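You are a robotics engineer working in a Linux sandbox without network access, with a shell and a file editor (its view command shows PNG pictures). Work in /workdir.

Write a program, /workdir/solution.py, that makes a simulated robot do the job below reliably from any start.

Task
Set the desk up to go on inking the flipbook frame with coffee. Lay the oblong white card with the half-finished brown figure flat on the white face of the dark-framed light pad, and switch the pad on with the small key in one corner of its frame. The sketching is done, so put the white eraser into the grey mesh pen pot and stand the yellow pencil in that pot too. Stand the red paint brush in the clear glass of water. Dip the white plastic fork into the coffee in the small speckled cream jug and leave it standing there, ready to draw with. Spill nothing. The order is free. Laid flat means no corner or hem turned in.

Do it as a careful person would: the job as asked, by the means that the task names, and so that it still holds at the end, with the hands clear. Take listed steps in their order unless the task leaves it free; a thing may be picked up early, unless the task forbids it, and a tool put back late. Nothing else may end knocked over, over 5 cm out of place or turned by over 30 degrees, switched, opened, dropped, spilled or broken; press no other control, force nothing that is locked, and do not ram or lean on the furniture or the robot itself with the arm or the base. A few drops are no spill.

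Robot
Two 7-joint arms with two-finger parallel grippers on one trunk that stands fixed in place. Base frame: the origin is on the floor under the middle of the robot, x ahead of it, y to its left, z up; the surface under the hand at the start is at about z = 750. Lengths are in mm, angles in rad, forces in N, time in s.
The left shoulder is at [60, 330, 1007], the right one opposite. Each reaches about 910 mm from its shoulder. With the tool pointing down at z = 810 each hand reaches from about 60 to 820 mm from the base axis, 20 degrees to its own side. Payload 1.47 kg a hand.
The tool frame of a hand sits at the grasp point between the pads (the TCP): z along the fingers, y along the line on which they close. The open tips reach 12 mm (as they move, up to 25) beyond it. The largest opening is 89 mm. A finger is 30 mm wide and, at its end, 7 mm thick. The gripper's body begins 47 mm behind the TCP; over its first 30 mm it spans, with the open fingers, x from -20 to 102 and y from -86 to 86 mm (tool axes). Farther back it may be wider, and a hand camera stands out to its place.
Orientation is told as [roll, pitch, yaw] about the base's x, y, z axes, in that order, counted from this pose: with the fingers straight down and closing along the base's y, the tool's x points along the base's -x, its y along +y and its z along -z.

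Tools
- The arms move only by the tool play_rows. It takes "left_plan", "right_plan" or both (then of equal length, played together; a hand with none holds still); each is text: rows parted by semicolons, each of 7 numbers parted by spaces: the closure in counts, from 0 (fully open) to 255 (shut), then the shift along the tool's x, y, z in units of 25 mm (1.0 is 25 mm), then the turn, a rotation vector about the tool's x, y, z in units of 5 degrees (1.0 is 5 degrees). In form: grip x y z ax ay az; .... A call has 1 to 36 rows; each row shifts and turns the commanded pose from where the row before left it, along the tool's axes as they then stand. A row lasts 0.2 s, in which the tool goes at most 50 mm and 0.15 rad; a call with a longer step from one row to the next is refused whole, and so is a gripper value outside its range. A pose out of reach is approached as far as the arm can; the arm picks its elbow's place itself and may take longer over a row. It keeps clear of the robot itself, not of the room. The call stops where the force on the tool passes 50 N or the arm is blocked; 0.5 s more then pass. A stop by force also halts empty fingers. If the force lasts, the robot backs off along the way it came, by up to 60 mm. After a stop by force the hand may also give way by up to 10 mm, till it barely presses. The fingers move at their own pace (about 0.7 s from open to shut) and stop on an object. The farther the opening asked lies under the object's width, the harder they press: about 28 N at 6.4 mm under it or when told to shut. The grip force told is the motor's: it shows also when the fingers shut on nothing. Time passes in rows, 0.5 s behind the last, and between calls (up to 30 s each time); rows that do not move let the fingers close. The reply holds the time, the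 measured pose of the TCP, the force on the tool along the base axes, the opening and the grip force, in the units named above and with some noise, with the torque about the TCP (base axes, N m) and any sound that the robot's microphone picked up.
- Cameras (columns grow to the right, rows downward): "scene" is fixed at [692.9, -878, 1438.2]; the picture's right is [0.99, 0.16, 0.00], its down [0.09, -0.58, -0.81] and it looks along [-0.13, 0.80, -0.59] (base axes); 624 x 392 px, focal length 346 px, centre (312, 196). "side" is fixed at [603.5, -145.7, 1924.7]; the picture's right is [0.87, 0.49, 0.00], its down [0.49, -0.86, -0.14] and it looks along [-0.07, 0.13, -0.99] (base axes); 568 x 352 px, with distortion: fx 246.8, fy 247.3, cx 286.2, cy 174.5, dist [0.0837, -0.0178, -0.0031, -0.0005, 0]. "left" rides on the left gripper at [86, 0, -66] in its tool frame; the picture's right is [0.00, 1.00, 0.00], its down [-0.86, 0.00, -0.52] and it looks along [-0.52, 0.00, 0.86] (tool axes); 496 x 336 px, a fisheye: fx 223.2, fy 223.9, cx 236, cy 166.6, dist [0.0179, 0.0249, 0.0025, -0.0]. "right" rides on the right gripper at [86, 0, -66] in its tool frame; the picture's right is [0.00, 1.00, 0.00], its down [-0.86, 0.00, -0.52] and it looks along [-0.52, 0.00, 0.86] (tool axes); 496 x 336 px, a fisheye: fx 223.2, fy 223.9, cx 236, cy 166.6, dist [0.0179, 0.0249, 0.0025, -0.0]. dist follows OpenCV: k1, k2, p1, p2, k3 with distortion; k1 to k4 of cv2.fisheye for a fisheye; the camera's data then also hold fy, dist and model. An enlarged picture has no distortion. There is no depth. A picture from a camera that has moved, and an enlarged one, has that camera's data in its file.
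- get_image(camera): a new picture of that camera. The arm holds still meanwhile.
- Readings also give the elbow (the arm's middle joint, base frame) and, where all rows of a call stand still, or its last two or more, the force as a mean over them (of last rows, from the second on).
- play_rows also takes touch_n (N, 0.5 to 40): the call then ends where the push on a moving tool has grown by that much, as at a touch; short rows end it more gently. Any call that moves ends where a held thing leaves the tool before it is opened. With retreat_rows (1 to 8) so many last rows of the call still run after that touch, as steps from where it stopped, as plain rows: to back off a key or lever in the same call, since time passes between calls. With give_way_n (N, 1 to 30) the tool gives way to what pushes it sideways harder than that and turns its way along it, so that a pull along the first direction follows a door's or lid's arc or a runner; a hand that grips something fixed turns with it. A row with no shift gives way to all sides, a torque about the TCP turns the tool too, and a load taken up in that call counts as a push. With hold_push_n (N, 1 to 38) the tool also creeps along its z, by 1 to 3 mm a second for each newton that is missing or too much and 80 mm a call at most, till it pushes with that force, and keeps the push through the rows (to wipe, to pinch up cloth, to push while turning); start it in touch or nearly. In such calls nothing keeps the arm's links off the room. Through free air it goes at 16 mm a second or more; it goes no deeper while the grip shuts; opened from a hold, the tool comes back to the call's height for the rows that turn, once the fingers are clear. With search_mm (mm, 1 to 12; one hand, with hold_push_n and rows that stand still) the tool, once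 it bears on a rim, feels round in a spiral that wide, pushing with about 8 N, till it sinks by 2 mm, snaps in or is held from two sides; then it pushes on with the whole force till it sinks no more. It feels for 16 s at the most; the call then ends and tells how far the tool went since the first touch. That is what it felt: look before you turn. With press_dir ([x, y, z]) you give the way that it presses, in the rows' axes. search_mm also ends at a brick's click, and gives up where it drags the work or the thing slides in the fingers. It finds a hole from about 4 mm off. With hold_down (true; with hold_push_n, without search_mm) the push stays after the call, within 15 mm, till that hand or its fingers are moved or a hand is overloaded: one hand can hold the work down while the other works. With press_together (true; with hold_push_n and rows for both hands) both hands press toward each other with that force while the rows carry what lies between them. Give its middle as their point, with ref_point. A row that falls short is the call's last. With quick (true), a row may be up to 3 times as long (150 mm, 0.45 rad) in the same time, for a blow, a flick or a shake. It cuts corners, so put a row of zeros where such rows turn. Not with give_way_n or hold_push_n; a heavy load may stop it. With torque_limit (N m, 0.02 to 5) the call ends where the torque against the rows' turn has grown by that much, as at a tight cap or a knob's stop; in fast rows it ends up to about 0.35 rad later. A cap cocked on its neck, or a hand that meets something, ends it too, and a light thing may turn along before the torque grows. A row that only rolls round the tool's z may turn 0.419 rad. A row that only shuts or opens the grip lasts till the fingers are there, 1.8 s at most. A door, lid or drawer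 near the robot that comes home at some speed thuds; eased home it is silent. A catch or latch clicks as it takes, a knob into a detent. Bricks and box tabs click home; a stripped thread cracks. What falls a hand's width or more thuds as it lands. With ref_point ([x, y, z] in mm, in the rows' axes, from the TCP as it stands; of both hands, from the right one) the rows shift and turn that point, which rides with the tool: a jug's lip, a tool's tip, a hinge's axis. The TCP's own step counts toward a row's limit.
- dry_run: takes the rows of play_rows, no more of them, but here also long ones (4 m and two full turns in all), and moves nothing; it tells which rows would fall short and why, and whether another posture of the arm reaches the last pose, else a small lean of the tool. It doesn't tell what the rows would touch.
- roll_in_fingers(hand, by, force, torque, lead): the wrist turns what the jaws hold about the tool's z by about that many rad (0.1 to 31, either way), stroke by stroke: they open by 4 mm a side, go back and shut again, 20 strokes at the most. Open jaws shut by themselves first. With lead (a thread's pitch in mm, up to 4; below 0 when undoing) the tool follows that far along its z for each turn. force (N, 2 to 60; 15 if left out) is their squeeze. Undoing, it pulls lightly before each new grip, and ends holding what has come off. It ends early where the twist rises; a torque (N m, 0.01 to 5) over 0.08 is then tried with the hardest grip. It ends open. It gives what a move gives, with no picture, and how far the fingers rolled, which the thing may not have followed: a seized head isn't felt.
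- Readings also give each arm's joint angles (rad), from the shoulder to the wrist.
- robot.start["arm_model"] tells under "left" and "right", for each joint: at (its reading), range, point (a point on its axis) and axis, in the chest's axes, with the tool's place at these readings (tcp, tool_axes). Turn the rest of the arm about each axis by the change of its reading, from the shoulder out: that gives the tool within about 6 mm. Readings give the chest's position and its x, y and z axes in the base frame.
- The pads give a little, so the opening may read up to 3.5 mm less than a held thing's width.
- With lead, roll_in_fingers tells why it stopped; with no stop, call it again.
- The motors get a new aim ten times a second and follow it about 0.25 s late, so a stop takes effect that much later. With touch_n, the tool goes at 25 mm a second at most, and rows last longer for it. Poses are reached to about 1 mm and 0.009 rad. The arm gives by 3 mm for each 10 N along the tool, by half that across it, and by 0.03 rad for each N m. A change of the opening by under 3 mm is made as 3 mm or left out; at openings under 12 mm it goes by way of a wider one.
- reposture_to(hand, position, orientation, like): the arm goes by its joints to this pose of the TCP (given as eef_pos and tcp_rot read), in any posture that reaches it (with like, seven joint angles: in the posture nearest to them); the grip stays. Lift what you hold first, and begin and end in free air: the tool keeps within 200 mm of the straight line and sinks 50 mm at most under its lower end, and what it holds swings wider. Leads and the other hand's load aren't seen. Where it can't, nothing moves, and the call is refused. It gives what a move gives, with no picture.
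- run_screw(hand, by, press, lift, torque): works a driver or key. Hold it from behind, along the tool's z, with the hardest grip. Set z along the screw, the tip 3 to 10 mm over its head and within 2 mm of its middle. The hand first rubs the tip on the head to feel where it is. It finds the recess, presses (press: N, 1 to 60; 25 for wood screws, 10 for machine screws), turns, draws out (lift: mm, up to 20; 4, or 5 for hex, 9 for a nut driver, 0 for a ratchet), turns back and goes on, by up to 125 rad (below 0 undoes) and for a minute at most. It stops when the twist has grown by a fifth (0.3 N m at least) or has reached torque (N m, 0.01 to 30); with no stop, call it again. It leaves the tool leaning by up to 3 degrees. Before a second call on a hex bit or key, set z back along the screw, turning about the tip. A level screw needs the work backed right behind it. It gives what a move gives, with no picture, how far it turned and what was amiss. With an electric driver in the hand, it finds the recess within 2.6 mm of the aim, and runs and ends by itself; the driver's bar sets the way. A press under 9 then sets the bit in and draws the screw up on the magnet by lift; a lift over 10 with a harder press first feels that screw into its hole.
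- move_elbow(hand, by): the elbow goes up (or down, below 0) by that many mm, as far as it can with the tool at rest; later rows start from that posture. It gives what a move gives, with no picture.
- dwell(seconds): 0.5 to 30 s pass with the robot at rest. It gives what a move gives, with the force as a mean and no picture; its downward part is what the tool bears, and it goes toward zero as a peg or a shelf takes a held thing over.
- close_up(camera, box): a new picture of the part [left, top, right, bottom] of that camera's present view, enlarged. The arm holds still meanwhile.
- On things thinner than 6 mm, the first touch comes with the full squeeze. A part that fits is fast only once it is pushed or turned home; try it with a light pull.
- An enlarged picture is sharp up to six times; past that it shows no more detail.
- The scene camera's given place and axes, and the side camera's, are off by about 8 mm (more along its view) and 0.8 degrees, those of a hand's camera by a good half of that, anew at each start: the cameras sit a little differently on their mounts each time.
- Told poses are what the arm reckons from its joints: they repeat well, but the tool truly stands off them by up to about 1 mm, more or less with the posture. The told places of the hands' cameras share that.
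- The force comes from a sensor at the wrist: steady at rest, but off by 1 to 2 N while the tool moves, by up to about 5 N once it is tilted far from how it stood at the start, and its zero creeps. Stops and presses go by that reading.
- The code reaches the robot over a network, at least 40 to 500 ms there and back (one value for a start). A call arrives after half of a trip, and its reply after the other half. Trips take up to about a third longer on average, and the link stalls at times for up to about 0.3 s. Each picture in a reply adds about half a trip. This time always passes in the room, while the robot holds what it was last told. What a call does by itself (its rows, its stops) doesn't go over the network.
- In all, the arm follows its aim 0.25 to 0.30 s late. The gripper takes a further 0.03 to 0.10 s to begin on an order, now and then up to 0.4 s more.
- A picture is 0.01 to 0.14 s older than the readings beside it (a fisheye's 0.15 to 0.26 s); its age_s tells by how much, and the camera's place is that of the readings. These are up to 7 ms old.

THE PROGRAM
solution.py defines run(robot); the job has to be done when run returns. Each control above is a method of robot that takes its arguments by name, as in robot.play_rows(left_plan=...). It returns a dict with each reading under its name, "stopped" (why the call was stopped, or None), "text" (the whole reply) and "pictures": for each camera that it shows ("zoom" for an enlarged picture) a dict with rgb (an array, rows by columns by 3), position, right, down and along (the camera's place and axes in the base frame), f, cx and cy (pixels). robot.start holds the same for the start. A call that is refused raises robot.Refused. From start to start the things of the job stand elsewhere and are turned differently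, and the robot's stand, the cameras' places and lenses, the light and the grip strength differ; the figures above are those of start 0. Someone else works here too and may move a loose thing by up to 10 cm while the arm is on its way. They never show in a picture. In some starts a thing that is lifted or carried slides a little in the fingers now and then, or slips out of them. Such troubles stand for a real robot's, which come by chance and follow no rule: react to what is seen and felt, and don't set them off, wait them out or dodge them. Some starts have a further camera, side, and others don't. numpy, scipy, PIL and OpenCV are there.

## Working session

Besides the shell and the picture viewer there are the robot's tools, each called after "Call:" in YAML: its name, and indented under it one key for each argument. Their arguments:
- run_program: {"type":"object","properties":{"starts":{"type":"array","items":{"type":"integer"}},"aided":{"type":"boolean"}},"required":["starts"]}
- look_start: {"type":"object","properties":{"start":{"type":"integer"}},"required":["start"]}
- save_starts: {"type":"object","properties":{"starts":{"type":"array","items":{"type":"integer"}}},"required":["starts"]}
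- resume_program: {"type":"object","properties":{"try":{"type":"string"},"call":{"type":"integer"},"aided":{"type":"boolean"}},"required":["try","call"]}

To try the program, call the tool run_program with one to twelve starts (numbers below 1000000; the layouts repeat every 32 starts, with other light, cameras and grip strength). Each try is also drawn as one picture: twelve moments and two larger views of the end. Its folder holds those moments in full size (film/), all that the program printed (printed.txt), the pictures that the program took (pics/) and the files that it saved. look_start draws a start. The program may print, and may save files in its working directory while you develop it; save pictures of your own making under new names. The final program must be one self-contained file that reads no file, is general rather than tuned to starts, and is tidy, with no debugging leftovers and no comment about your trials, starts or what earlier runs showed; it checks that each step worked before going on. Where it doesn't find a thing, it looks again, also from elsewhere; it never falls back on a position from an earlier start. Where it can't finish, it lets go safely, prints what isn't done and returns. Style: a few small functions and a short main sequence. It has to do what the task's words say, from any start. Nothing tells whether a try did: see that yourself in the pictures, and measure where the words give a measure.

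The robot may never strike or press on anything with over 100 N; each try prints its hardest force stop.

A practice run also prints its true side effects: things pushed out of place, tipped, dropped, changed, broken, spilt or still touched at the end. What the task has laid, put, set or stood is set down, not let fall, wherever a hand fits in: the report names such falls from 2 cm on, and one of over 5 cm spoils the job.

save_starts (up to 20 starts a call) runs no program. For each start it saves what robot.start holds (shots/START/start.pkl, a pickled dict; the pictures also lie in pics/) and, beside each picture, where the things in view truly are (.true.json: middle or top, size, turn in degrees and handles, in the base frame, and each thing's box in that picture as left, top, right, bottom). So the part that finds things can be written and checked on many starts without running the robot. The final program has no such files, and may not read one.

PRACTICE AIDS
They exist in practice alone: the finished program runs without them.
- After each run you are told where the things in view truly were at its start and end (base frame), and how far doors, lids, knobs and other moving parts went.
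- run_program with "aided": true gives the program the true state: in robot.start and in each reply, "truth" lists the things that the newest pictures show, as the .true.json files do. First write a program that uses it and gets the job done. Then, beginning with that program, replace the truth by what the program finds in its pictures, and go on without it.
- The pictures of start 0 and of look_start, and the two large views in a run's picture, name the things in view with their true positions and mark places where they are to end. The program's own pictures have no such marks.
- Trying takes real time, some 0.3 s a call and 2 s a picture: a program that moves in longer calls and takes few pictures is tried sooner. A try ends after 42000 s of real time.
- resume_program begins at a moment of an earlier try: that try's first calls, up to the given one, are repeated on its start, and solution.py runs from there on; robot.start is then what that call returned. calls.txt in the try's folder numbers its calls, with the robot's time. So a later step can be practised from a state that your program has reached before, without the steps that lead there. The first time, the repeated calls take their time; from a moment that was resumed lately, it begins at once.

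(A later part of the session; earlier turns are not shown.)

```bash
cd /workdir && cat src/10_base.py src/15_things.py src/20_view.py src/30_find.py
```

```text
"""Set the desk up for inking: card on the lit pad, tools into their pots.

Lengths are in mm and angles in rad; poses are 4 x 4 matrices in the base frame.
"""
from contextlib import suppress
from dataclasses import dataclass
from functools import cached_property, lru_cache
from itertools import product

import cv2
import numpy as np
from scipy import ndimage
from scipy.optimize import least_squares
from scipy.spatial.distance import cdist
from scipy.spatial.transform import Rotation

DEG = np.pi / 180
UP = np.array([0.0, 0.0, 1.0])
DESK_Z = 750.0


class Failed(Exception):
    """A step did not work out; it may be tried again after a new look."""


class NotFound(Failed):
    """A thing was looked for all over the desk, in vain."""


# ---------------------------------------------------------------- geometry

def heading(yaw):
    return np.array([np.cos(yaw), np.sin(yaw), 0.0])


def bearing(vector):
    return np.arctan2(vector[1], vector[0])


def wrap(angle):
    return (angle + np.pi) % (2 * np.pi) - np.pi


def on_desk(xy, height=0.0):
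    return np.array([xy[0], xy[1], DESK_Z + height])


def turn(axis, angle):
    """Rotation matrices about the coordinate axis 0, 1 or 2."""
    angle = np.asarray(angle, float)
    j, k = (axis + 1) % 3, (axis + 2) % 3
    matrix = np.zeros(angle.shape + (3, 3))
    matrix[..., axis, axis] = 1
    matrix[..., j, j] = matrix[..., k, k] = np.cos(angle)
    matrix[..., k, j], matrix[..., j, k] = np.sin(angle), -np.sin(angle)
    return matrix


def axes_from(z, x):
    """Right-handed axes with the given z, and x as near to the given one as may be."""
    z = z / np.linalg.norm(z)
    y = np.cross(z, x)
    y /= np.linalg.norm(y)
    return np.stack([np.cross(y, z), y, z], axis=1)


def leaning(yaw, tilt):
    """Tool axes with the fingers tilted from straight down toward a heading, x on that side."""
    ahead = heading(yaw)
    return axes_from(ahead * np.sin(tilt) - UP * np.cos(tilt), ahead * np.cos(tilt) + UP * np.sin(tilt))


def edgewise(yaw, tilt, flip):
    """Tool axes leaning toward a heading with one finger above the other."""
    return leaning(yaw, tilt) @ turn(2, flip * np.pi / 2)


def pose_of(axes, place, point=(0, 0, 0)):
    """The pose with these axes that has its own `point` at `place`."""
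    pose = np.eye(4)
    pose[:3, :3] = axes
    pose[:3, 3] = place - axes @ point
    return pose


def flat_pose(place, yaw):
    return pose_of(turn(2, yaw), on_desk(place))


def shifted(pose, shift):
    return pose_of(pose[:3, :3], pose[:3, 3] + shift)


def spun(pose, angle):
    return pose_of(pose[:3, :3] @ turn(2, angle), pose[:3, 3])


def apply(pose, points):
    return np.asarray(points) @ pose[:3, :3].T + pose[:3, 3]


def steps_between(start, end, step, angle_step=0.12):
    """Evenly spaced poses that lead from start (left out) to end."""
    shift = end[:3, 3] - start[:3, 3]
    spin = Rotation.from_matrix(start[:3, :3].T @ end[:3, :3]).as_rotvec()
    count = int(max(np.linalg.norm(shift) / step, np.linalg.norm(spin) / angle_step)) + 1
    return [pose_of(start[:3, :3] @ Rotation.from_rotvec(spin * s).as_matrix(), start[:3, 3] + shift * s)
            for s in np.arange(1, count + 1) / count]


def filled_in(way, step, angle_step=0.12):
    return list(way[:1]) + [pose for a, b in zip(way, way[1:]) for pose in steps_between(a, b, step, angle_step)]


# ---------------------------------------------------------------- arm model

SHOULDER = {"left": np.array([60.0, 330.0, 1007.0]), "right": np.array([60.0, -330.0, 1007.0])}
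JOINT_SIGN = {"left": np.array([-1, 1, -1, 1, -1, 1, -1]), "right": np.ones(7)}
JOINT_LOW = np.array([-3.054, -2.024, -3.054, -0.052, -3.054, -1.658, -3.054])
JOINT_HIGH = np.array([3.054, 2.059, 3.054, 3.159, 3.054, 3.106, 3.054])
UPPER_ARM = np.array([52.5, 0.0, 293.0])
FOREARM = np.array([-77.5, 0.0, 342.5])
WRIST_TO_TCP = np.array([-76.0, 0.0, 246.8])
ELBOW_STRAIGHT = 0.39984
FULL_OPENING = 89.0
FINGER_REACH = 25.0
FINGER_HALF_WIDTH = 15.0
SPREAD_OPENING, SPREAD_REACH = 61.0, 21.5
CAMERA_IN_TOOL = pose_of(axes_from(np.array([-0.517, 0, 0.856]), [0, 1, 0]), np.array([86.0, 0, -66.0]))
STAND_FRONT, STAND_SIDE = 170.0, 460.0
ROBOT_POSTS = ((60, 330, 70, 0, 1070), (60, -330, 70, 0, 1070), (-100, 0, 45, 0, 2000))  # x, y, radius, foot, top
HEADROOM = ([300, 320, 530, 560], [1520, 1330, 1330, 1220])  # the height under the lamps, by depth into the desk


def outward(point):
    """The level direction from the nearer shoulder to a point."""
    return heading(bearing(point - SHOULDER["left" if point[1] > 0 else "right"]))


def forward(side, joints):
    """Elbow, start of the forearm's tube, wrist, TCP and tool axes for an array of postures."""
    q = np.moveaxis(joints * JOINT_SIGN[side], -1, 0)
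    upper = turn(2, q[0]) @ turn(1, q[1]) @ turn(2, q[2])
    fore = upper @ turn(1, q[3])
    hand = fore @ turn(2, q[4]) @ turn(1, q[5])
    elbow = SHOULDER[side] + upper @ UPPER_ARM
    wrist = elbow + fore @ FOREARM
    return elbow, wrist - 290 * fore[..., 2], wrist, wrist + hand @ WRIST_TO_TCP, hand @ turn(2, q[6] + np.pi)


def inverse(side, pose):
    """The postures that reach a pose, solved in closed form for a sweep of the last joint."""
    q7 = np.linspace(-2.95, 2.95, 200)
    hand = pose[:3, :3] @ turn(2, -q7 - np.pi)
    span = pose[:3, 3] - hand @ WRIST_TO_TCP - SHOULDER[side]
    a, b = np.linalg.norm(UPPER_ARM), np.linalg.norm(FOREARM)
    if np.linalg.norm(span, axis=1).min() > a + b:
        return np.zeros((0, 7))
    found = []
    with np.errstate(invalid="ignore"):
        q4 = ELBOW_STRAIGHT + np.arccos(((span ** 2).sum(1) - a * a - b * b) / (2 * a * b))
        along_fore = (turn(1, -q4) @ UPPER_ARM + FOREARM)[:, 2]
        x, y, z = np.einsum("nji,nj->in", hand, span)
        for wrist_flip, flip in product((1, -1), repeat=2):
            q6 = wrist_flip * np.arccos(along_fore / np.hypot(x, z)) - np.arctan2(x, z)
            q5 = np.pi - np.arctan2(y, x * np.cos(q6) + z * np.sin(q6))
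            upper = hand @ turn(1, -q6) @ turn(2, -q5) @ turn(1, -q4)
            q1 = np.arctan2(flip * upper[:, 1, 2], flip * upper[:, 0, 2])
            q3 = np.arctan2(flip * upper[:, 2, 1], -flip * upper[:, 2, 0])
            found.append(np.stack([q1, flip * np.arccos(upper[:, 2, 2]), q3, q4, wrap(q5), wrap(q6), q7], 1))
    joints = np.concatenate(found) * JOINT_SIGN[side]
    inside = ((joints > JOINT_LOW + 0.1) & (joints < JOINT_HIGH - 0.1)).all(1)
    return joints[inside & (joints[:, 3] > ELBOW_STRAIGHT + 0.3)]


def strain(side, joints):
    """How awkward postures are: near a joint's end, stretched out, twisted, or low at elbow or wrist."""
    margin = np.minimum(joints - JOINT_LOW, JOINT_HIGH - joints)
    elbow, _, wrist = (point - SHOULDER[side] for point in forward(side, joints)[:3])
    sideways = np.cross(UP, wrist)
    swivel = np.arctan2((elbow * sideways).sum(1) * np.linalg.norm(wrist, axis=1),
                        (elbow * np.cross(wrist, sideways)).sum(1))
    return (3 * np.maximum(0.35 - margin, 0).sum(1) + 3 * np.maximum(ELBOW_STRAIGHT + 0.6 - joints[:, 3], 0)
            + swivel ** 2 + np.maximum(np.abs(joints[:, 2]) - 1.5, 0) + np.maximum(-50 - wrist[:, 2], 0) / 50)


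def hand_balls(opening):
    """Balls (x, y, z, radius) in the tool frame that cover the hand, but for its fingertips."""
    finger, link = opening / 2 + 5, 40 + 0.42 * opening
    pairs = [(0, finger, 0, 14), (0, finger, -22, 14), (0, link, -48, 13), (0, 26, -75, 30), (0, 20, -120, 38)]
    single = [(-36, 0, -78, 18), (-36, 0, -105, 18), (88, 0, -70, 24), (58, 0, -98, 16),
              (0, 0, -160, 48), (0, 0, -205, 48), (0, 0, -247, 52)]
    return np.array(pairs + [(x, -y, z, r) for x, y, z, r in pairs] + single, float)


def arm_balls(side, joints, tool_balls):
    """Centres (posture, ball, xyz) and radii of balls that cover the arm and the given tool balls."""
    elbow, tube, wrist, tcp, axes = forward(side, joints)
    links = [(elbow + SHOULDER[side]) / 2, elbow] + [tube + s * (wrist - tube) for s in np.linspace(0, 1, 5)]
    tool = tcp[:, None] + tool_balls[:, :3] @ axes.transpose(0, 2, 1)
    return (np.concatenate([np.stack(links, 1), tool], 1),
            np.concatenate([[75, 80, 62, 62, 70, 82, 88], tool_balls[:, 3]]))


def gap_to_posts(points, posts):
    x, y, z = np.moveaxis(points, -1, 0)
    gap = np.inf
    for post_x, post_y, radius, foot, top in posts:
        beside, above = np.hypot(x - post_x, y - post_y) - radius, np.maximum(z - top, foot - z)
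        gap = np.minimum(gap, np.hypot(np.maximum(beside, 0), np.maximum(above, 0))
                         + np.minimum(np.maximum(beside, above), 0))
    return gap


def clearance(side, joints, tool_balls, edge, posts, other=None):
    """The least gap, for each posture, to the desk, the lamps, upright posts and the other arm."""
    centres, radii = arm_balls(side, joints, tool_balls)
    x, _, z = np.moveaxis(centres, -1, 0)
    gap = np.minimum(z - DESK_Z + 12, np.interp(x + radii - edge, *HEADROOM) - z + 20)
    gap = np.minimum(gap, gap_to_posts(centres, ROBOT_POSTS + posts))
    gap[:, 0] = np.inf  # the upper arm joins its own post
    if other:
        others, sizes = arm_balls(other.side, other.joints[None], hand_balls(FULL_OPENING))
        apart = cdist(centres.reshape(-1, 3), others[0]) - sizes
        gap = np.minimum(gap, apart.min(1).reshape(gap.shape))
    return (gap - radii).min(1)


@lru_cache(maxsize=2000)
def free_postures(side, pose_numbers, opening, edge, posts):
    """The postures that reach a pose and touch nothing, and what each costs."""
    joints = inverse(side, np.reshape(pose_numbers, (4, 4)))
    cost = strain(side, joints)
    joints, cost = joints[cost < 4], cost[cost < 4]
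    room = clearance(side, joints, hand_balls(opening), edge, posts)
    return joints[room > 5], (cost + np.maximum(22 - room, 0) / 10)[room > 5]


# ---------------------------------------------------------------- the things of the job

@dataclass(frozen=True)
class Thing:
    """A thing's own frame lies on the desk under its middle, with x toward its tip."""
    name: str
    length: float
    width: float
    height: float
    grip_at: float = 0.0  # along x
    grip_width: float = 0.0
    either_end: bool = False
    mouth: float = 0.0  # a vessel's inner radius
    floor: float = 0.0

    @cached_property
    def outline(self):
        square = np.array([(x, y, 0) for x, y in product(np.linspace(-1, 1, 9), repeat=2) if 1 in (abs(x), abs(y))])
        if self.mouth:
            return square / np.linalg.norm(square, axis=1, keepdims=True) * self.width / 2
        return square * [self.length / 2, self.width / 2, 0]

    def shift_between(self, first, second):
        points = np.zeros((1, 3)) if self.mouth else self.outline
        return np.linalg.norm(apply(first, points) - apply(second, points), axis=1).max()

    def distance_to(self, points):
        """How far points, given in the thing's frame, lie outside its footprint."""
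        if self.mouth:
            return np.hypot(points[..., 0], points[..., 1]) - self.length / 2
        beyond = np.abs(points[..., :2]) - [self.length / 2, self.width / 2]
        return np.linalg.norm(np.maximum(beyond, 0), axis=-1) + np.minimum(beyond.max(-1), 0)


ERASER = Thing("eraser", 50, 20, 11, grip_at=-14, grip_width=20, either_end=True)
PENCIL = Thing("pencil", 175, 7.5, 7, grip_at=-54, grip_width=7.5, either_end=True)
BRUSH = Thing("brush", 185, 7, 7, grip_at=-44, grip_width=6.5)
FORK = Thing("fork", 152, 22, 12, grip_at=-48, grip_width=11)
POT = Thing("pen pot", 80, 80, 98, mouth=37, floor=4)
GLASS = Thing("glass", 79, 79, 92, mouth=36, floor=12)
JUG = Thing("jug", 120, 60, 80, mouth=22, floor=6)
CARD = Thing("card", 152, 96, 0.4, either_end=True)
PAD = Thing("light pad", 236, 170, 9, either_end=True)
FACE = Thing("face of the pad", 200, 136, 9)
VESSELS = (POT, GLASS, JUG)
THINGS = (PAD, CARD, *VESSELS, ERASER, PENCIL, FORK, BRUSH)
HOME = {ERASER: POT, PENCIL: POT, FORK: JUG, BRUSH: GLASS}
KEY_ON_PAD = np.array([102.0, 78.0, 10.0])


# ---------------------------------------------------------------- pictures

WORKSPACE = (120, -850), (1100, 640)


class Grid:
    """A raster over the desk: x grows along each row, y from row to row."""

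    def __init__(self, low, high, cell):
        self.low, self.cell = np.array(low[:2], float), cell
        self.x, self.y = np.meshgrid(np.arange(low[0], high[0], cell), np.arange(low[1], high[1], cell))

    @classmethod
    def around(cls, centre, reach, cell):
        return cls(centre[:2] - reach, centre[:2] + reach, cell)

    def distance(self, pose):
        return np.hypot(self.x - pose[0, 3], self.y - pose[1, 3])

    def points(self, height):
        return np.stack([self.x, self.y, np.full(self.x.shape, DESK_Z + height)], -1)


class View:
    """A picture from a hand camera, with the camera's corrected pose."""

    def __init__(self, picture, arm):
        self.picture, self.arm, self.opening = picture, arm, float(arm.read("grip_width"))
        axes = np.stack([picture[name] for name in ("right", "down", "along")], 1)
        self.told_pose = pose_of(axes, np.array(picture["position"]))
        self.rgb = np.asarray(picture["rgb"], np.float32)

    @property
    def pose(self):
        return self.told_pose @ self.arm.camera_error

    def pixels(self, points):
        """Pixel places of points in the base frame; those outside the lens's field lie off the picture."""
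        lens = self.picture
        local = apply(np.linalg.inv(self.pose), points)
        off_axis = np.linalg.norm(local[..., :2], axis=-1) + 1e-9
        angle = np.arctan2(off_axis, local[..., 2])
        if lens.get("model") == "fisheye":
            radius = angle * np.polyval([*lens["dist"][::-1], 1], angle ** 2)
        else:
            radius = np.tan(angle)
        radius = np.where(angle < 1.1, radius, 3.0)
        focal = np.array([lens["f"], lens.get("fy", lens["f"])])
        return local[..., :2] * (radius / off_axis)[..., None] * focal + [lens["cx"], lens["cy"]]

    def unblocked(self):
        """Mask of the pixels that the camera's own hand leaves free."""
        mask = np.ones(self.rgb.shape[:2], np.uint8)
        tool, half = self.told_pose @ np.linalg.inv(CAMERA_IN_TOOL), self.opening / 2
        reach = FINGER_REACH - 13 * (self.opening / FULL_OPENING) ** 3
        boxes = [((-18, 18), (half - 2, half + 13), (-35, reach + 3)),
                 ((-18, 18), (half - 10, half + 26), (-50, reach - 38)),
                 ((-18, 18), (half, half + 50), (-55, -38)), ((0, 27), (0, 62), (-55, -44))]
        for box, side in product(boxes, (1, -1)):
            corners = np.array(list(product(*(np.linspace(*span, 6) for span in box)))) * [1, side, 1]
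            cv2.fillConvexPoly(mask, cv2.convexHull(self.pixels(apply(tool, corners)).astype(np.int32)), 0)
        return mask

    def sample(self, points):
        """Colours seen at a raster of points, and the mask of the points that are in sight."""
        where = self.pixels(points).astype(np.float32)
        colours = cv2.remap(self.rgb, where, None, cv2.INTER_LINEAR, borderMode=cv2.BORDER_REPLICATE)
        return colours, cv2.remap(self.unblocked(), where, None, cv2.INTER_NEAREST) > 0

    def overlooks(self, points):
        """Whether most of some points are in sight, from well above."""
        ray = self.pose[:3, 3] - points.mean(0)
        return self.sample(points[None])[1].mean() > 0.7 and ray[2] > 0.55 * np.linalg.norm(ray)


def matched_corners(first, second, grid):
    """Pairs of places on the desk's plane: the same corner as two views see it."""
    images, usable = [], True
    for view in (first, second):
        colours, seen = view.sample(grid.points(0))
        grey = colours.mean(2)
        dark, bright = np.percentile(grey[seen], [25, 97])
        images.append((255 * np.clip((grey - dark) / (0.8 * (bright - dark)), 0, 1)).astype(np.uint8))
        near = np.linalg.norm(grid.points(0) - view.pose[:3, 3], axis=2) < 680
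        usable = usable & near & ndimage.minimum_filter(seen, 25)
    here = cv2.goodFeaturesToTrack(images[0], 60, 0.1, 12, mask=usable.astype(np.uint8), blockSize=7)
    if here is None:
        return []
    there, found, misfit = cv2.calcOpticalFlowPyrLK(*images, here, None, winSize=(21, 21), maxLevel=2)
    good = (found[:, 0] > 0) & (misfit[:, 0] < 14)
    return [[on_desk(grid.low + grid.cell * cell) for cell in pair] for pair in np.hstack([here, there])[good]]


def mount_error(views):
    """How a hand camera sits off its told pose: the offset that makes its views of the desk agree."""
    poses, rays, grid = [], [], Grid(*WORKSPACE, 1.5)
    for first, second in product(views, repeat=2):
        if first is not second:
            for pair in matched_corners(first, second, grid):
                poses.append([first.told_pose, second.told_pose])
                rays.append([apply(np.linalg.inv(view.pose), place) for view, place in zip((first, second), pair)])
    if len(rays) < 30:
        return views[0].arm.camera_error
    poses, rays = np.array(poses), np.array(rays)

    def offset(values):
        return pose_of(Rotation.from_rotvec(values[3:] * 0.3 * DEG).as_matrix(), values[:3] * 3)

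    def misfit(values, on_plane):
        cameras = poses @ offset(values)
        slope = np.einsum("pvij,pvj->pvi", cameras[..., :3, :3], rays)
        slope = slope[..., :2] / slope[..., 2:]
        hits = cameras[..., :2, 3] + slope * (DESK_Z - cameras[..., 2:3, 3])
        apart, parallax = hits[:, 0] - hits[:, 1], slope[:, 0] - slope[:, 1]
        parallax /= np.linalg.norm(parallax, axis=1, keepdims=True)
        across = apart[:, 0] * parallax[:, 1] - apart[:, 1] * parallax[:, 0]
        return np.concatenate([across, on_plane * (apart * parallax).sum(1), np.tile(values / 5, 25)])

    values = np.zeros(6)
    for on_plane, scale in ((0.2, 3.0), (1.0, 0.7)):
        values = least_squares(misfit, values, args=(on_plane,), loss="cauchy", f_scale=scale).x
    return offset(values)


# ---------------------------------------------------------------- finding things
# In this part a place on the desk is a complex number, x + iy.

def path(*corners, count=48):
    """Evenly spaced points along straight lines through the corners."""
    run = np.concatenate([[0], np.cumsum(np.abs(np.diff(corners)))])
    return np.interp(np.linspace(0, run[-1], count + 1), run, np.array(corners, complex))


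def mirrored(*corners):
    return path(*corners, *np.conj(corners[::-1]), corners[0], count=72)


def both_sides(height, *corners):
    """Cues for an outline whose left and right side must each show."""
    return [("edge", height, path(*side, count=36)) for side in (corners, np.conj(corners))]


def oblong(length, width):
    return mirrored(complex(-length, width) / 2, complex(length, width) / 2)


def circle(radius, count=40):
    return radius * np.exp(2j * np.pi * np.arange(count + 1) / count)


COLOURS = {  # ranges of brightness, of red over green and of green over blue (in per cent)
    "white": [(115, 256), (-12, 10), (-12, 7)],
    "grey": [(62, 190), (-14, 9), (-14, 6)],
    "dim": [(0, 140), (-40, 25), (-40, 25)],
    "dark": [(0, 90), (-40, 25), (-40, 25)],
    "cream": [(60, 256), (-3, 12), (5, 22)],
    "yellow": [(35, 256), (8, 35), (30, 100)],
    "red": [(15, 256), (22, 100), (-12, 14)],
}
APPEARANCE = {  # for each way to lie: what shows, at which height, along which line of the thing's own frame
    PAD: [[("white", 9, oblong(190, 126)), ("edge", 9, oblong(202, 136)), ("dim", 9, oblong(216, 160))]],
    CARD: [[("white", 0, oblong(135, 80)), ("edge", 0, oblong(151, 95)), ("ink", 0, path(-15j, 15j))]],
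    POT: [[("grey", 4, circle(28)), ("grey", 98, circle(38.5)), ("edge", 98, circle(40)), ("edge", 4, circle(40))]],
    GLASS: [[("dim", 10, circle(30)), ("dim", 92, circle(38)), ("edge", 92, circle(38.5)), ("edge", 10, circle(37))]],
    JUG: [[("cream", 80, circle(23.5)), ("edge", 80, mirrored(-32 + 2j, -18 + 19j, *circle(25.5)[13:1:-1])),
           ("cream", 70, path(30, 54))]],
    ERASER: [[("plain", 11, oblong(38, 8)), *both_sides(11, -25, -25 + 10j, 25 + 10j, 25)],
             [("plain", 20, path(-19, 19)), *both_sides(20, -25 + 6j, 25 + 6j),
              ("edge", 20, path(-25 - 4j, -25 + 4j)), ("edge", 20, path(25 - 4j, 25 + 4j))]],
    PENCIL: [[("yellow", 4, path(-87, 70)), ("edge", 4, mirrored(-87 + 4j, 69 + 4j)),
              ("edge", 4, mirrored(70 + 3.5j, 84 + 1j))]],
    BRUSH: [[("red", 4, path(-93, 50)), ("edge", 4, mirrored(-93 + 2j, 10 + 4j, 49 + 3j)),
             ("edge", 4, mirrored(52 + 3j, 76 + 2.5j, 86 + 2j))]],
    FORK: [[("white", 5, path(-75, 40)), *both_sides(5, -76, -70 + 7.5j, 14 + 4.5j, 32 + 11j, 60 + 10.5j, 75 + 9j)]],
}
LEAST_LIKENESS = {PAD: 0.35, CARD: 0.3, POT: 0.15, GLASS: 0.08, JUG: 0.3,
                  ERASER: 0.35, PENCIL: 0.25, BRUSH: 0.25, FORK: 0.25}


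def layers_of(colours, cell):
    """Maps that tell where each colour shows. Edges are complex: their strength, with twice their direction."""
    soft = cv2.GaussianBlur(colours, None, 0.8 / cell)
    red, green, blue = cv2.split(soft)
    scale = 100 / (cv2.max(cv2.max(red, green), blue) + 10)
    shades = cv2.merge([(red + green + blue) / 3, (red - green) * scale, (green - blue) * scale])
    layers = {name: cv2.inRange(shades, *np.array(ranges, float).T.copy()) / np.float32(255)
              for name, ranges in COLOURS.items()}
    slopes = [cv2.Sobel(channel, -1, 0, 1) - 1j * cv2.Sobel(channel, -1, 1, 0) for channel in cv2.split(np.sqrt(soft))]
    layers["edge"] = sum(slope ** 2 for slope in slopes) / (sum(np.abs(slope) ** 2 for slope in slopes) + 5)
    layers["plain"] = layers["white"] * (1 - np.abs(layers["edge"]))
    warmth, patch = shades[..., 1] + shades[..., 2], (round(15 / cell),) * 2
    on_paper = cv2.blur(layers["white"], patch) > 0.6
    ink = np.clip((warmth - cv2.blur(warmth, patch) - 2) / 4, 0.25, 1) * on_paper
    layers["ink"] = cv2.dilate(ink, np.ones(patch))
    return layers


class Sight:
    """What some views show of a part of the desk, as plans at any height."""

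    def __init__(self, views, grid):
        self.views, self.grid, self.plans = views, grid, {}

    def plan(self, height):
        """The views' layers, blended so that near cameras count most."""
        if height not in self.plans:
            points, sums, total = self.grid.points(height), {}, 1e-9
            for view in self.views:
                colours, seen = view.sample(points)
                weight = (seen * (400 / np.linalg.norm(points - view.pose[:3, 3], axis=2)) ** 8).astype(np.float32)
                total = total + weight
                for name, layer in {**layers_of(colours, self.grid.cell), "seen": 1}.items():
                    sums[name] = sums.get(name, 0) + weight * layer
            self.plans[height] = {name: layer / total for name, layer in sums.items()}
        return self.plans[height]

    def values(self, name, height, places):
        layer = self.plan(height)[name]
        cells = ((places - complex(*self.grid.low)) / self.grid.cell).astype(np.complex64)[..., None].view(np.float32)
        found = cv2.remap(layer[..., None].view(np.float32), cells, None, cv2.INTER_LINEAR)
        return found.view(layer.dtype).reshape(places.shape)

    def likeness(self, cues, spots, yaw):
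        """From 0 to 1: how well the cues fit at each of some spots. A part of each may be hidden."""
        score = 1
        for name, height, line in cues:
            line = (line * np.exp(1j * yaw)).astype(np.complex64)
            places, way = spots.astype(np.complex64)[:, None] + (line[1:] + line[:-1]) / 2, np.diff(line)
            values = self.values(name, height, places)
            fit = (values * way.conj() / way).real if name == "edge" else values
            score = score * np.maximum(fit.mean(1), 0) / np.maximum(self.values("seen", height, places).mean(1), 0.7)
        return score

    def best_fit(self, cues, spots, yaws):
        """(likeness, spot, yaw) of the best among all the spots and yaws."""
        parts = np.array_split(spots, len(spots) // 5000 + 1)
        scores = np.array([np.concatenate([self.likeness(cues, part, yaw) for part in parts]) for yaw in yaws])
        yaw, spot = np.unravel_index(scores.argmax(), scores.shape)
        return scores.max(), spots[spot], yaws[yaw]

    def find(self, thing, region, base=0.0):
        """(likeness, pose) where a thing fits best with its middle in a region of the grid, lying `base` high."""
        best, stride = (0.0, None), round(3.5 / self.grid.cell)
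        places, region = (self.grid.x + 1j * self.grid.y)[::stride, ::stride], region[::stride, ::stride]
        steps = np.arange(-3, 4)
        for cues, way_round in product(APPEARANCE[thing], (0, np.pi)):
            cues = [(name, height + base, line) for name, height, line in cues]
            tinted = cv2.dilate(self.plan(cues[0][1])[cues[0][0]], None)[::stride, ::stride] > 0.25
            spots = places[region & (tinted | (thing in VESSELS))]
            if not len(spots):
                continue
            yaw_step = np.pi if thing in (POT, GLASS) else 0.3 if thing is JUG else 9 / thing.length
            score, spot, yaw = self.best_fit(cues, spots, way_round + np.arange(0, np.pi, yaw_step))
            for size in (2.0, 1.0, 0.4):
                nearby = spot + size * np.add.outer(steps, 1j * steps).ravel()
                score, spot, yaw = self.best_fit(cues, nearby, yaw + steps * size / thing.length)
            if score > best[0]:
                best = score, flat_pose((spot.real, spot.imag), yaw)
        return best

    def front_edge(self):
        """The x at which the floor gives way to the dark top of the desk."""
        darkness = self.plan(0)["dark"].mean(0)
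        return float(self.grid.x[0, ndimage.gaussian_filter1d(darkness, 2, order=1).argmax()])


def brightness(view, place, line, height):
    """Grey values along a line in a thing's frame."""
    points = apply(place, np.stack([line.real, line.imag, np.full(line.shape, height)], -1))
    return view.sample(points[None])[0][0].mean(1)


def shows_pad_lit(view, pad, clicked):
    """Whether the face outshines the frame. An overexposed picture can't tell, so the key's click decides."""
    face = np.percentile(brightness(view, pad, oblong(190, 126), PAD.height), 40)
    frame = np.percentile(brightness(view, pad, oblong(218, 159), PAD.height), 30)
    return face > (min(4.6 * frame, 248) if clicked else 5.2 * frame)


def shows_eraser_inside(view, pot):
    floor = brightness(view, pot, np.outer(np.sqrt(np.linspace(0, 1, 30)), circle(POT.mouth - 3)).ravel(), 15)
    return np.mean(floor > 1.4 * np.percentile(floor, 40)) > 0.05


def standing_stick(view, thing, centre):
    """Where a stick's top is, from its vessel's centre, if its colour runs from the floor up past the rim."""
    vessel, colour = HOME[thing], APPEARANCE[thing][0][0][0]
    lines = []
    for rim, foot in product(circle(1, 120), (0, *circle(0.4, 6), *circle(0.85, 16)[3:14])):
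        low, high = (on_desk(centre[:2] + (spot.real, spot.imag), height) for spot, height in
                     ((rim * foot * vessel.mouth, vessel.floor), (rim * (vessel.mouth - 3), vessel.height)))
        rise = high - low
        lines.append(low + np.outer(np.linspace(0.35, 0.95, 30) * thing.length / np.linalg.norm(rise), rise))
    lines, tinted = np.array(lines), layers_of(view.rgb, 0.8)[colour]
    fits = cv2.remap(tinted, view.pixels(lines).astype(np.float32), None, cv2.INTER_LINEAR).mean(1) > 0.8
    return lines[fits, -1].mean(0) - centre if fits.any() else None
```

```bash
cd /workdir && cat src/40_arm.py src/50_desk.py
```

```text
# ---------------------------------------------------------------- moving an arm

@dataclass(eq=False)
class Option:
    """One way for the tool to do something, as poses with straight moves between them."""
    penalty: float
    way: list
    detail: object = None
    sequel: list = ()  # further poses, for which the arm takes a new posture


class Arm:
    """One arm with its gripper and camera. `desk` knows what stands in its way."""

    def __init__(self, desk, side):
        self.desk, self.side = desk, side
        self.opening = FULL_OPENING
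        self.camera_error = np.eye(4)
        self.aim = self.pose

    def read(self, name):
        return np.array(self.desk.readings[f"{self.side}_{name}"], float)

    @property
    def pose(self):
        axes = Rotation.from_euler("xyz", self.read("tcp_rot")).as_matrix() @ turn(1, np.pi)
        return pose_of(axes, self.read("eef_pos"))

    @property
    def joints(self):
        return self.read("joint angles")

    @property
    def parked(self):
        """The posture in which the arm is folded up beside the robot."""
        return np.array([-0.6, -0.6, 0, 2.2, 0, 1.3, self.joints[6]])

    @property
    def holds_something(self):
        return self.opening == 0 and self.read("grip_width") > 0.5

    @property
    def other(self):
        return next(arm for arm in self.desk.arms if arm is not self)

    def posture_for(self, way, opening):
        """(cost, joints): the best posture at the start of a way from which the tool can follow it, or None."""
        posts = self.desk.posts()

        def postures(pose, width=opening):
            return free_postures(self.side, tuple(pose.flat), width, self.desk.edge, posts)

        if not all(len(postures(pose)[0]) for pose in way):
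            return None
        first, cost = postures(way[0], FULL_OPENING)
        joints = first
        for pose in filled_in(way, 70, 0.3)[1:]:
            ahead, cost_ahead = postures(pose)
            jump = cdist(joints, ahead)
            smooth = jump.min(1, initial=np.inf) < 0.65
            if not smooth.any():
                return None
            nearest = jump.argmin(1)[smooth]
            first, joints, cost = first[smooth], ahead[nearest], np.maximum(cost[smooth], cost_ahead[nearest])
            cost = cost + 0.5 * jump.min(1)[smooth] ** 2
        best = np.argmin(cost + 0.05 * np.abs(first - self.joints).sum(1))
        return cost[best], first[best]

    def rising(self, joints):
        """The change of a posture that lifts the whole hand by 1 mm."""
        wrist, tcp = forward(self.side, joints + 1e-3 * np.eye(8, 7))[2:4]
        places = np.hstack([wrist, tcp])
        return np.linalg.pinv((places[:7] - places[7]).T / 1e-3, rcond=0.03) @ np.tile(UP, 2)

    def postures_around(self, near, far, spread, rng):
        """Random postures close to `near`: lifted a little, and on the way to `far`."""
        ahead, lift, loose = rng.random((3, 150, 1))
        postures = near + 0.5 * ahead ** 2 * (far - near) + 200 * lift * self.rising(near)
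        return np.clip(postures + loose * rng.normal(0, spread, postures.shape), JOINT_LOW + 0.1, JOINT_HIGH - 0.1)

    def route(self, start, goal):
        """Postures to pass on the way to `goal`. Away from both ends the arm has to gain room, by `growth` a rad."""
        rng = np.random.default_rng(0)
        tip = (0, 0, 70, 90) if self.holds_something else (0, 0, 15, 20)
        around = np.vstack([hand_balls(self.opening), tip]), self.desk.edge, self.desk.posts(), self.other
        ends = clearance(self.side, np.array([start, goal]), *around)

        def free(first, second, growth):
            postures = first + np.linspace(0, 1, 28)[:, None, None] * (second - first)
            room = clearance(self.side, postures.reshape(-1, 7), *around).reshape(postures.shape[:2])
            wanted = [end - 3 + growth * np.abs(postures - q)[..., :6].max(2) for end, q in zip(ends, (start, goal))]
            return ((room > np.minimum(np.minimum(*wanted), 32)) & (postures[..., 3] > ELBOW_STRAIGHT + 0.1)).all(0)

        if free(start, goal, 50).all():
            return [goal]
        for growth, spread in product((50, 15), (0.15, 0.4, 0.8, 1.5)):
            out, back = self.postures_around(start, goal, spread, rng), self.postures_around(goal, start, spread, rng)
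            out, back = out[free(start, out, growth)], back[free(back, goal, growth)]
            if len(out) and len(back):
                out, back = rng.choice(out, round(600 * spread)), rng.choice(back, round(600 * spread))
                routes = [[a, b, goal] for a, b, good in zip(out, back, free(out, back, growth)) if good]
                if routes:
                    return min(routes, key=lambda route: np.linalg.norm(np.diff([start, *route], axis=0), axis=1).sum())
        raise Failed(f"the {self.side} arm has no free way")

    def reposture(self, goal, splits=2):
        """Move by the joints; a stretch that the robot refuses is halved."""
        *_, tcp, axes = forward(self.side, goal)
        angles = Rotation.from_matrix(axes @ turn(1, np.pi)).as_euler("xyz")
        try:
            reply = self.desk.call("reposture_to", hand=self.side, position=tcp.tolist(),
                                   orientation=angles.tolist(), like=goal.tolist())
        except Failed:
            if not splits:
                raise
            self.reposture((self.joints + goal) / 2, splits - 1)
            self.reposture(goal, splits - 1)
            return
        self.aim = self.pose
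        if reply["stopped"]:
            raise Failed(reply["stopped"])

    def swing(self, goal):
        """Go to a posture through free air, if need be by way of the parking posture."""
        try:
            route = self.route(self.joints, goal)
        except Failed:
            route = self.route(self.joints, self.parked) + self.route(self.parked, goal)
        for stop in route:
            self.reposture(stop)

    def travel(self, goal):
        """Go to a posture, with the other arm out of the way, and open the hand there."""
        self.other.park()
        self.swing(goal)
        if self.opening < FULL_OPENING:
            self.move(opening=FULL_OPENING)

    def park(self):
        if np.abs(self.parked - self.joints).max() > 0.3:
            self.swing(self.parked)

    def rows(self, way, step, angle_step=0.12):
        grip = round(255 * (1 - self.opening / FULL_OPENING))
        way, rows = filled_in([self.aim, *way], step, angle_step), []
        for before, after in zip(way, way[1:]):
            change = np.linalg.inv(before) @ after
            spin = Rotation.from_matrix(change[:3, :3]).as_rotvec() / (5 * DEG)
            rows.append(" ".join([str(grip)] + [f"{v:.4f}" for v in (*change[:3, 3] / 25, *spin)]))
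        return rows

    def can_follow(self, way, opening):
        """Ask the robot. It goes by the fingers as they stand, so they are narrowed if its own body is too near."""
        plan = {f"{self.side}_plan": ";".join(self.rows(way, 100, 0.5)[:36])}
        verdict = self.desk.call("dry_run", **plan)["text"]
        if "robot's body" in verdict:
            self.move(opening=opening)
            verdict = self.desk.call("dry_run", **plan)["text"]
        return "every row is in reach" in verdict

    def move(self, *way, step=25.0, opening=None, **feeling):
        """Move straight through the poses, `step` mm a row. Tells whether a touch ended the move."""
        self.opening = self.opening if opening is None else opening
        way = way or [self.aim]
        rows = self.rows(way, step)
        for first in range(0, len(rows), 36):
            plan = {f"{self.side}_plan": ";".join(rows[first:first + 36])}
            stopped = self.desk.call("play_rows", **plan, **feeling)["stopped"]
            if stopped:
                self.aim = self.pose
                if "as much as was asked" not in stopped:
                    raise Failed(stopped)
                return True
        self.aim = way[-1]
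        if not feeling and np.linalg.norm(self.pose[:3, 3] - self.aim[:3, 3]) > 10:
            self.aim = self.pose
            raise Failed(f"the {self.side} hand fell short of its aim")
        return False

    def settle(self, depth):
        """Edge down by at most `depth` until the tool bears lightly on something."""
        self.desk.call("dwell", seconds=0.5)
        free = self.read("wrist_force")[2]
        for pose in steps_between(self.aim, shifted(self.aim, -depth * UP), 0.8):
            self.move(pose)
            if self.read("wrist_force")[2] > free + 1.2:
                return

    def let_go(self):
        """Set down what the hand still holds, and lift it clear of the desk."""
        if self.holds_something:
            self.move(shifted(self.aim, (DESK_Z + 15 - self.aim[2, 3]) * UP), step=4, touch_n=3)
            self.move(opening=self.read("grip_width") + 8)
        if self.aim[2, 3] < DESK_Z + 140:
            self.move(shifted(self.aim, (DESK_Z + 150 - self.aim[2, 3]) * UP), step=5, touch_n=8)


# ---------------------------------------------------------------- the desk as the robot knows it

SURVEY = [(400, 60, -60), (600, 40, -30), (600, 380, 10), (400, 430, 80)]  # x, y and heading of the left camera
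NOTICEABLE = 16.0  # a thing seen this far from its last place has been moved


class Desk:
    """The robot, and where it last saw each thing."""

    def __init__(self, robot):
        self.robot, self.readings = robot, dict(robot.start)
        self.arms = [Arm(self, "left"), Arm(self, "right")]
        self.places, self.edge = {}, STAND_FRONT
        self.lifted, self.stowed, self.tops, self.doubted = set(), set(), {}, {}
        self.key_clicked = False

    def call(self, name, **arguments):
        try:
            reply = getattr(self.robot, name)(**arguments)
        except self.robot.Refused as refusal:
            raise Failed(str(refusal)) from refusal
        self.readings.update(reply)
        return reply

    def posts(self):
        """Upright cylinders (x, y, radius, foot, top) that the arms keep out of."""
        posts = set()
        for thing, vessel in HOME.items():
            if vessel in self.places:
                (x, y, _), handle = apply(self.places[vessel], [(0, 0, 0), (vessel.length / 2 - 16, 0, 0)])
                top = DESK_Z + vessel.height
                posts |= {(x, y, vessel.width / 2 + 4, 0, top), (*handle[:2], 18, 0, top)}
                if thing in self.stowed:
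                    lean = self.tops.get(thing)
                    x, y, spread = (x, y, 0.45) if lean is None else (x + lean[0], y + lean[1], 0.2)
                    posts.add((x, y, spread * thing.length, top + 10, DESK_Z + 0.92 * thing.length))
        if PAD in self.places:
            x, y = self.places[PAD][:2, 3]
            posts |= {(x + 225, y + 280, 110, 0, 1500), (x + 230, y - 980, 135, 0, 1160)}  # copy stand and fan
        return tuple(posts)

    def plan(self, options, opening):
        """(arm, first posture, option) for the cheapest option that an arm can follow, or None."""
        least, best = np.inf, None
        for option, arm in product(sorted(options, key=lambda option: option.penalty), self.arms):
            if least < option.penalty + 0.5:
                break
            found = [arm.posture_for(way, opening) for way in (option.way, option.sequel) if way]
            cost = option.penalty + max(part[0] if part else np.inf for part in found)
            if cost < least:
                least, best = cost, (arm, found[0][1], option)
        return best

    def approach(self, options, opening):
        """Bring an arm to the start of the best option that the robot confirms; gives arm and option."""
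        for _ in range(4):
            found = self.plan(options, opening)
            if not found:
                break
            arm, joints, option = found
            with suppress(Failed):
                arm.travel(joints)
                if len(option.way) == 1 or arm.can_follow(option.way, opening):
                    return arm, option
            options.remove(option)
        raise Failed("no arm can get there")

    def look(self, arm, box=None):
        """A picture from a hand's camera once it is at rest, enlarged if a box is given."""
        self.call("dwell", seconds=0.5)
        if box:
            return View(self.call("close_up", camera=arm.side, box=box)["pictures"]["zoom"], arm)
        return View(self.call("get_image", camera=arm.side)["pictures"][arm.side], arm)

    def look_at(self, target, distance=260):
        """A close view down at a point, past the fingers."""
        sight = np.linalg.inv(pose_of(turn(1, -17 * DEG), CAMERA_IN_TOOL[:3, 3]))
        options = []
        for slant, roll in product(np.arange(4) * 15 * DEG, np.arange(8) * 45 * DEG):
            axes = leaning(bearing(outward(target)), slant) @ turn(2, roll)
            options.append(Option(3 * slant, [pose_of(axes, target, (0, 0, distance)) @ sight]))
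        return self.look(self.approach(options, FULL_OPENING)[0], [124, 0, 348, 224])

    def survey(self):
        """Views of the whole desk from above."""
        views = []
        for (arm, sign), (x, y, yaw) in product(zip(self.arms, (1, -1)), SURVEY):
            camera = pose_of(leaning(sign * yaw * DEG, 5 * DEG) @ turn(2, np.pi / 2), on_desk((x, sign * y), 400))
            posture = arm.posture_for([camera @ np.linalg.inv(CAMERA_IN_TOOL)], FULL_OPENING)
            if posture:
                arm.travel(posture[1])
                views.append(self.look(arm))
        return Sight(views, Grid(*WORKSPACE, 2.0))

    def support(self, point):
        """How high above the desk a thing lies at a point."""
        on_pad = PAD in self.places and PAD.distance_to(apply(np.linalg.inv(self.places[PAD]), point[:3])) < 0
        return PAD.height * on_pad

    def room_for(self, thing, grid):
        """Mask of where a thing's middle can be: on the desk, and not inside a vessel."""
        room = (grid.x > self.edge - 5) & (grid.x < self.edge + 720)
        for vessel in ({*VESSELS} & {*self.places}) - {thing}:
            room &= grid.distance(self.places[vessel]) > (50 if thing in VESSELS else 20)
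        return room

    def guess(self, thing, sight, ruled_out=()):
        """Note the place in a survey that looks most like a thing."""
        room = self.room_for(thing, sight.grid)
        for place in ruled_out:
            room &= sight.grid.distance(place) > 50
        place = sight.find(thing, room)[1]
        if place is not None:
            self.places[thing] = spun(place, np.pi * (thing.either_end and place[1, 0] > 0))

    def spot(self, thing, view, trust=0.0):
        """A thing's pose, if a view shows it near its last place. With `trust`, less will do at that very place."""
        last, reach = self.places[thing], 130
        grid = Grid.around(last[:, 3], reach + 0.6 * thing.length, 1.0)
        room = self.room_for(thing, grid) & (grid.distance(last) < reach)
        likeness, place = Sight([view], grid).find(thing, room, 0 if thing is PAD else self.support(last[:, 3]))
        if place is None or thing in HOME and gap_to_posts(apply(place, thing.outline), self.posts()).min() < -20:
            return None
        place = spun(place, np.pi * (thing.either_end and place[:, 0] @ last[:, 0] < 0))
        unmoved = thing.shift_between(place, last) < NOTICEABLE
        return place if likeness > (1 - trust * unmoved) * LEAST_LIKENESS[thing] else None

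    def locate(self, thing):
        """A close view of a thing. If it is not where it was, the whole desk is searched for it."""
        ruled_out = []
        for attempt in range(5):
            if thing in self.places:
                last = self.places[thing]
                distance = 330 if thing is PAD else 200 + max(thing.height, 50)
                view = self.look_at(on_desk(last[:, 3], thing.height), distance + 20 * attempt)
                seen = self.spot(thing, view)
                if seen is not None:
                    self.places[thing] = seen
                    if np.linalg.norm((seen - last)[:, 3]) < 30:
                        return view
                    continue
                ruled_out.append(last)
            if len(ruled_out) > 2:
                break
            self.guess(thing, self.survey(), ruled_out[1:])
        raise NotFound(f"the {thing.name} was not found")

    def confirm(self, thing, arm):
        """A last look at a thing that the hand is about to touch. Gives its pose as this look shows it.

        A doubt is raised once for each place: if a look from above then finds the thing unmoved, that counts.
        """
        last, view = self.places[thing], self.look(arm)
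        seen = self.spot(thing, view, trust=0.7)
        if seen is not None and thing.shift_between(seen, last) < NOTICEABLE:
            return seen
        top = apply(last, 0.8 * thing.outline + thing.height * UP)
        if view.overlooks(top) and thing.shift_between(self.doubted.get(thing, np.eye(4)), last) > NOTICEABLE:
            self.doubted[thing] = last
            raise Failed(f"the {thing.name} is no longer where it was")
        return last

    def take_stock(self):
        """Learn how the cameras sit on the hands, where the desk begins and where each thing is."""
        first = [self.look(arm) for arm in self.arms]
        sight = self.survey()
        for arm in self.arms:
            arm.camera_error = mount_error([view for view in first + sight.views if view.arm is arm])
        self.edge = sight.front_edge()
        for thing in THINGS:
            self.guess(thing, sight)
        for vessel in VESSELS:
            self.locate(vessel)

    def gaps(self, thing, places, others):
        """For each of some places of a thing, its gap to the nearest of the other things."""
        points = np.array([apply(place, thing.outline) for place in places])
        return np.min([np.full(len(places), np.inf)]
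                      + [other.distance_to(apply(np.linalg.inv(self.places[other]), points)).min(1)
                         for other in ({*others} & {*self.places}) - {thing, *self.stowed}], axis=0)
```

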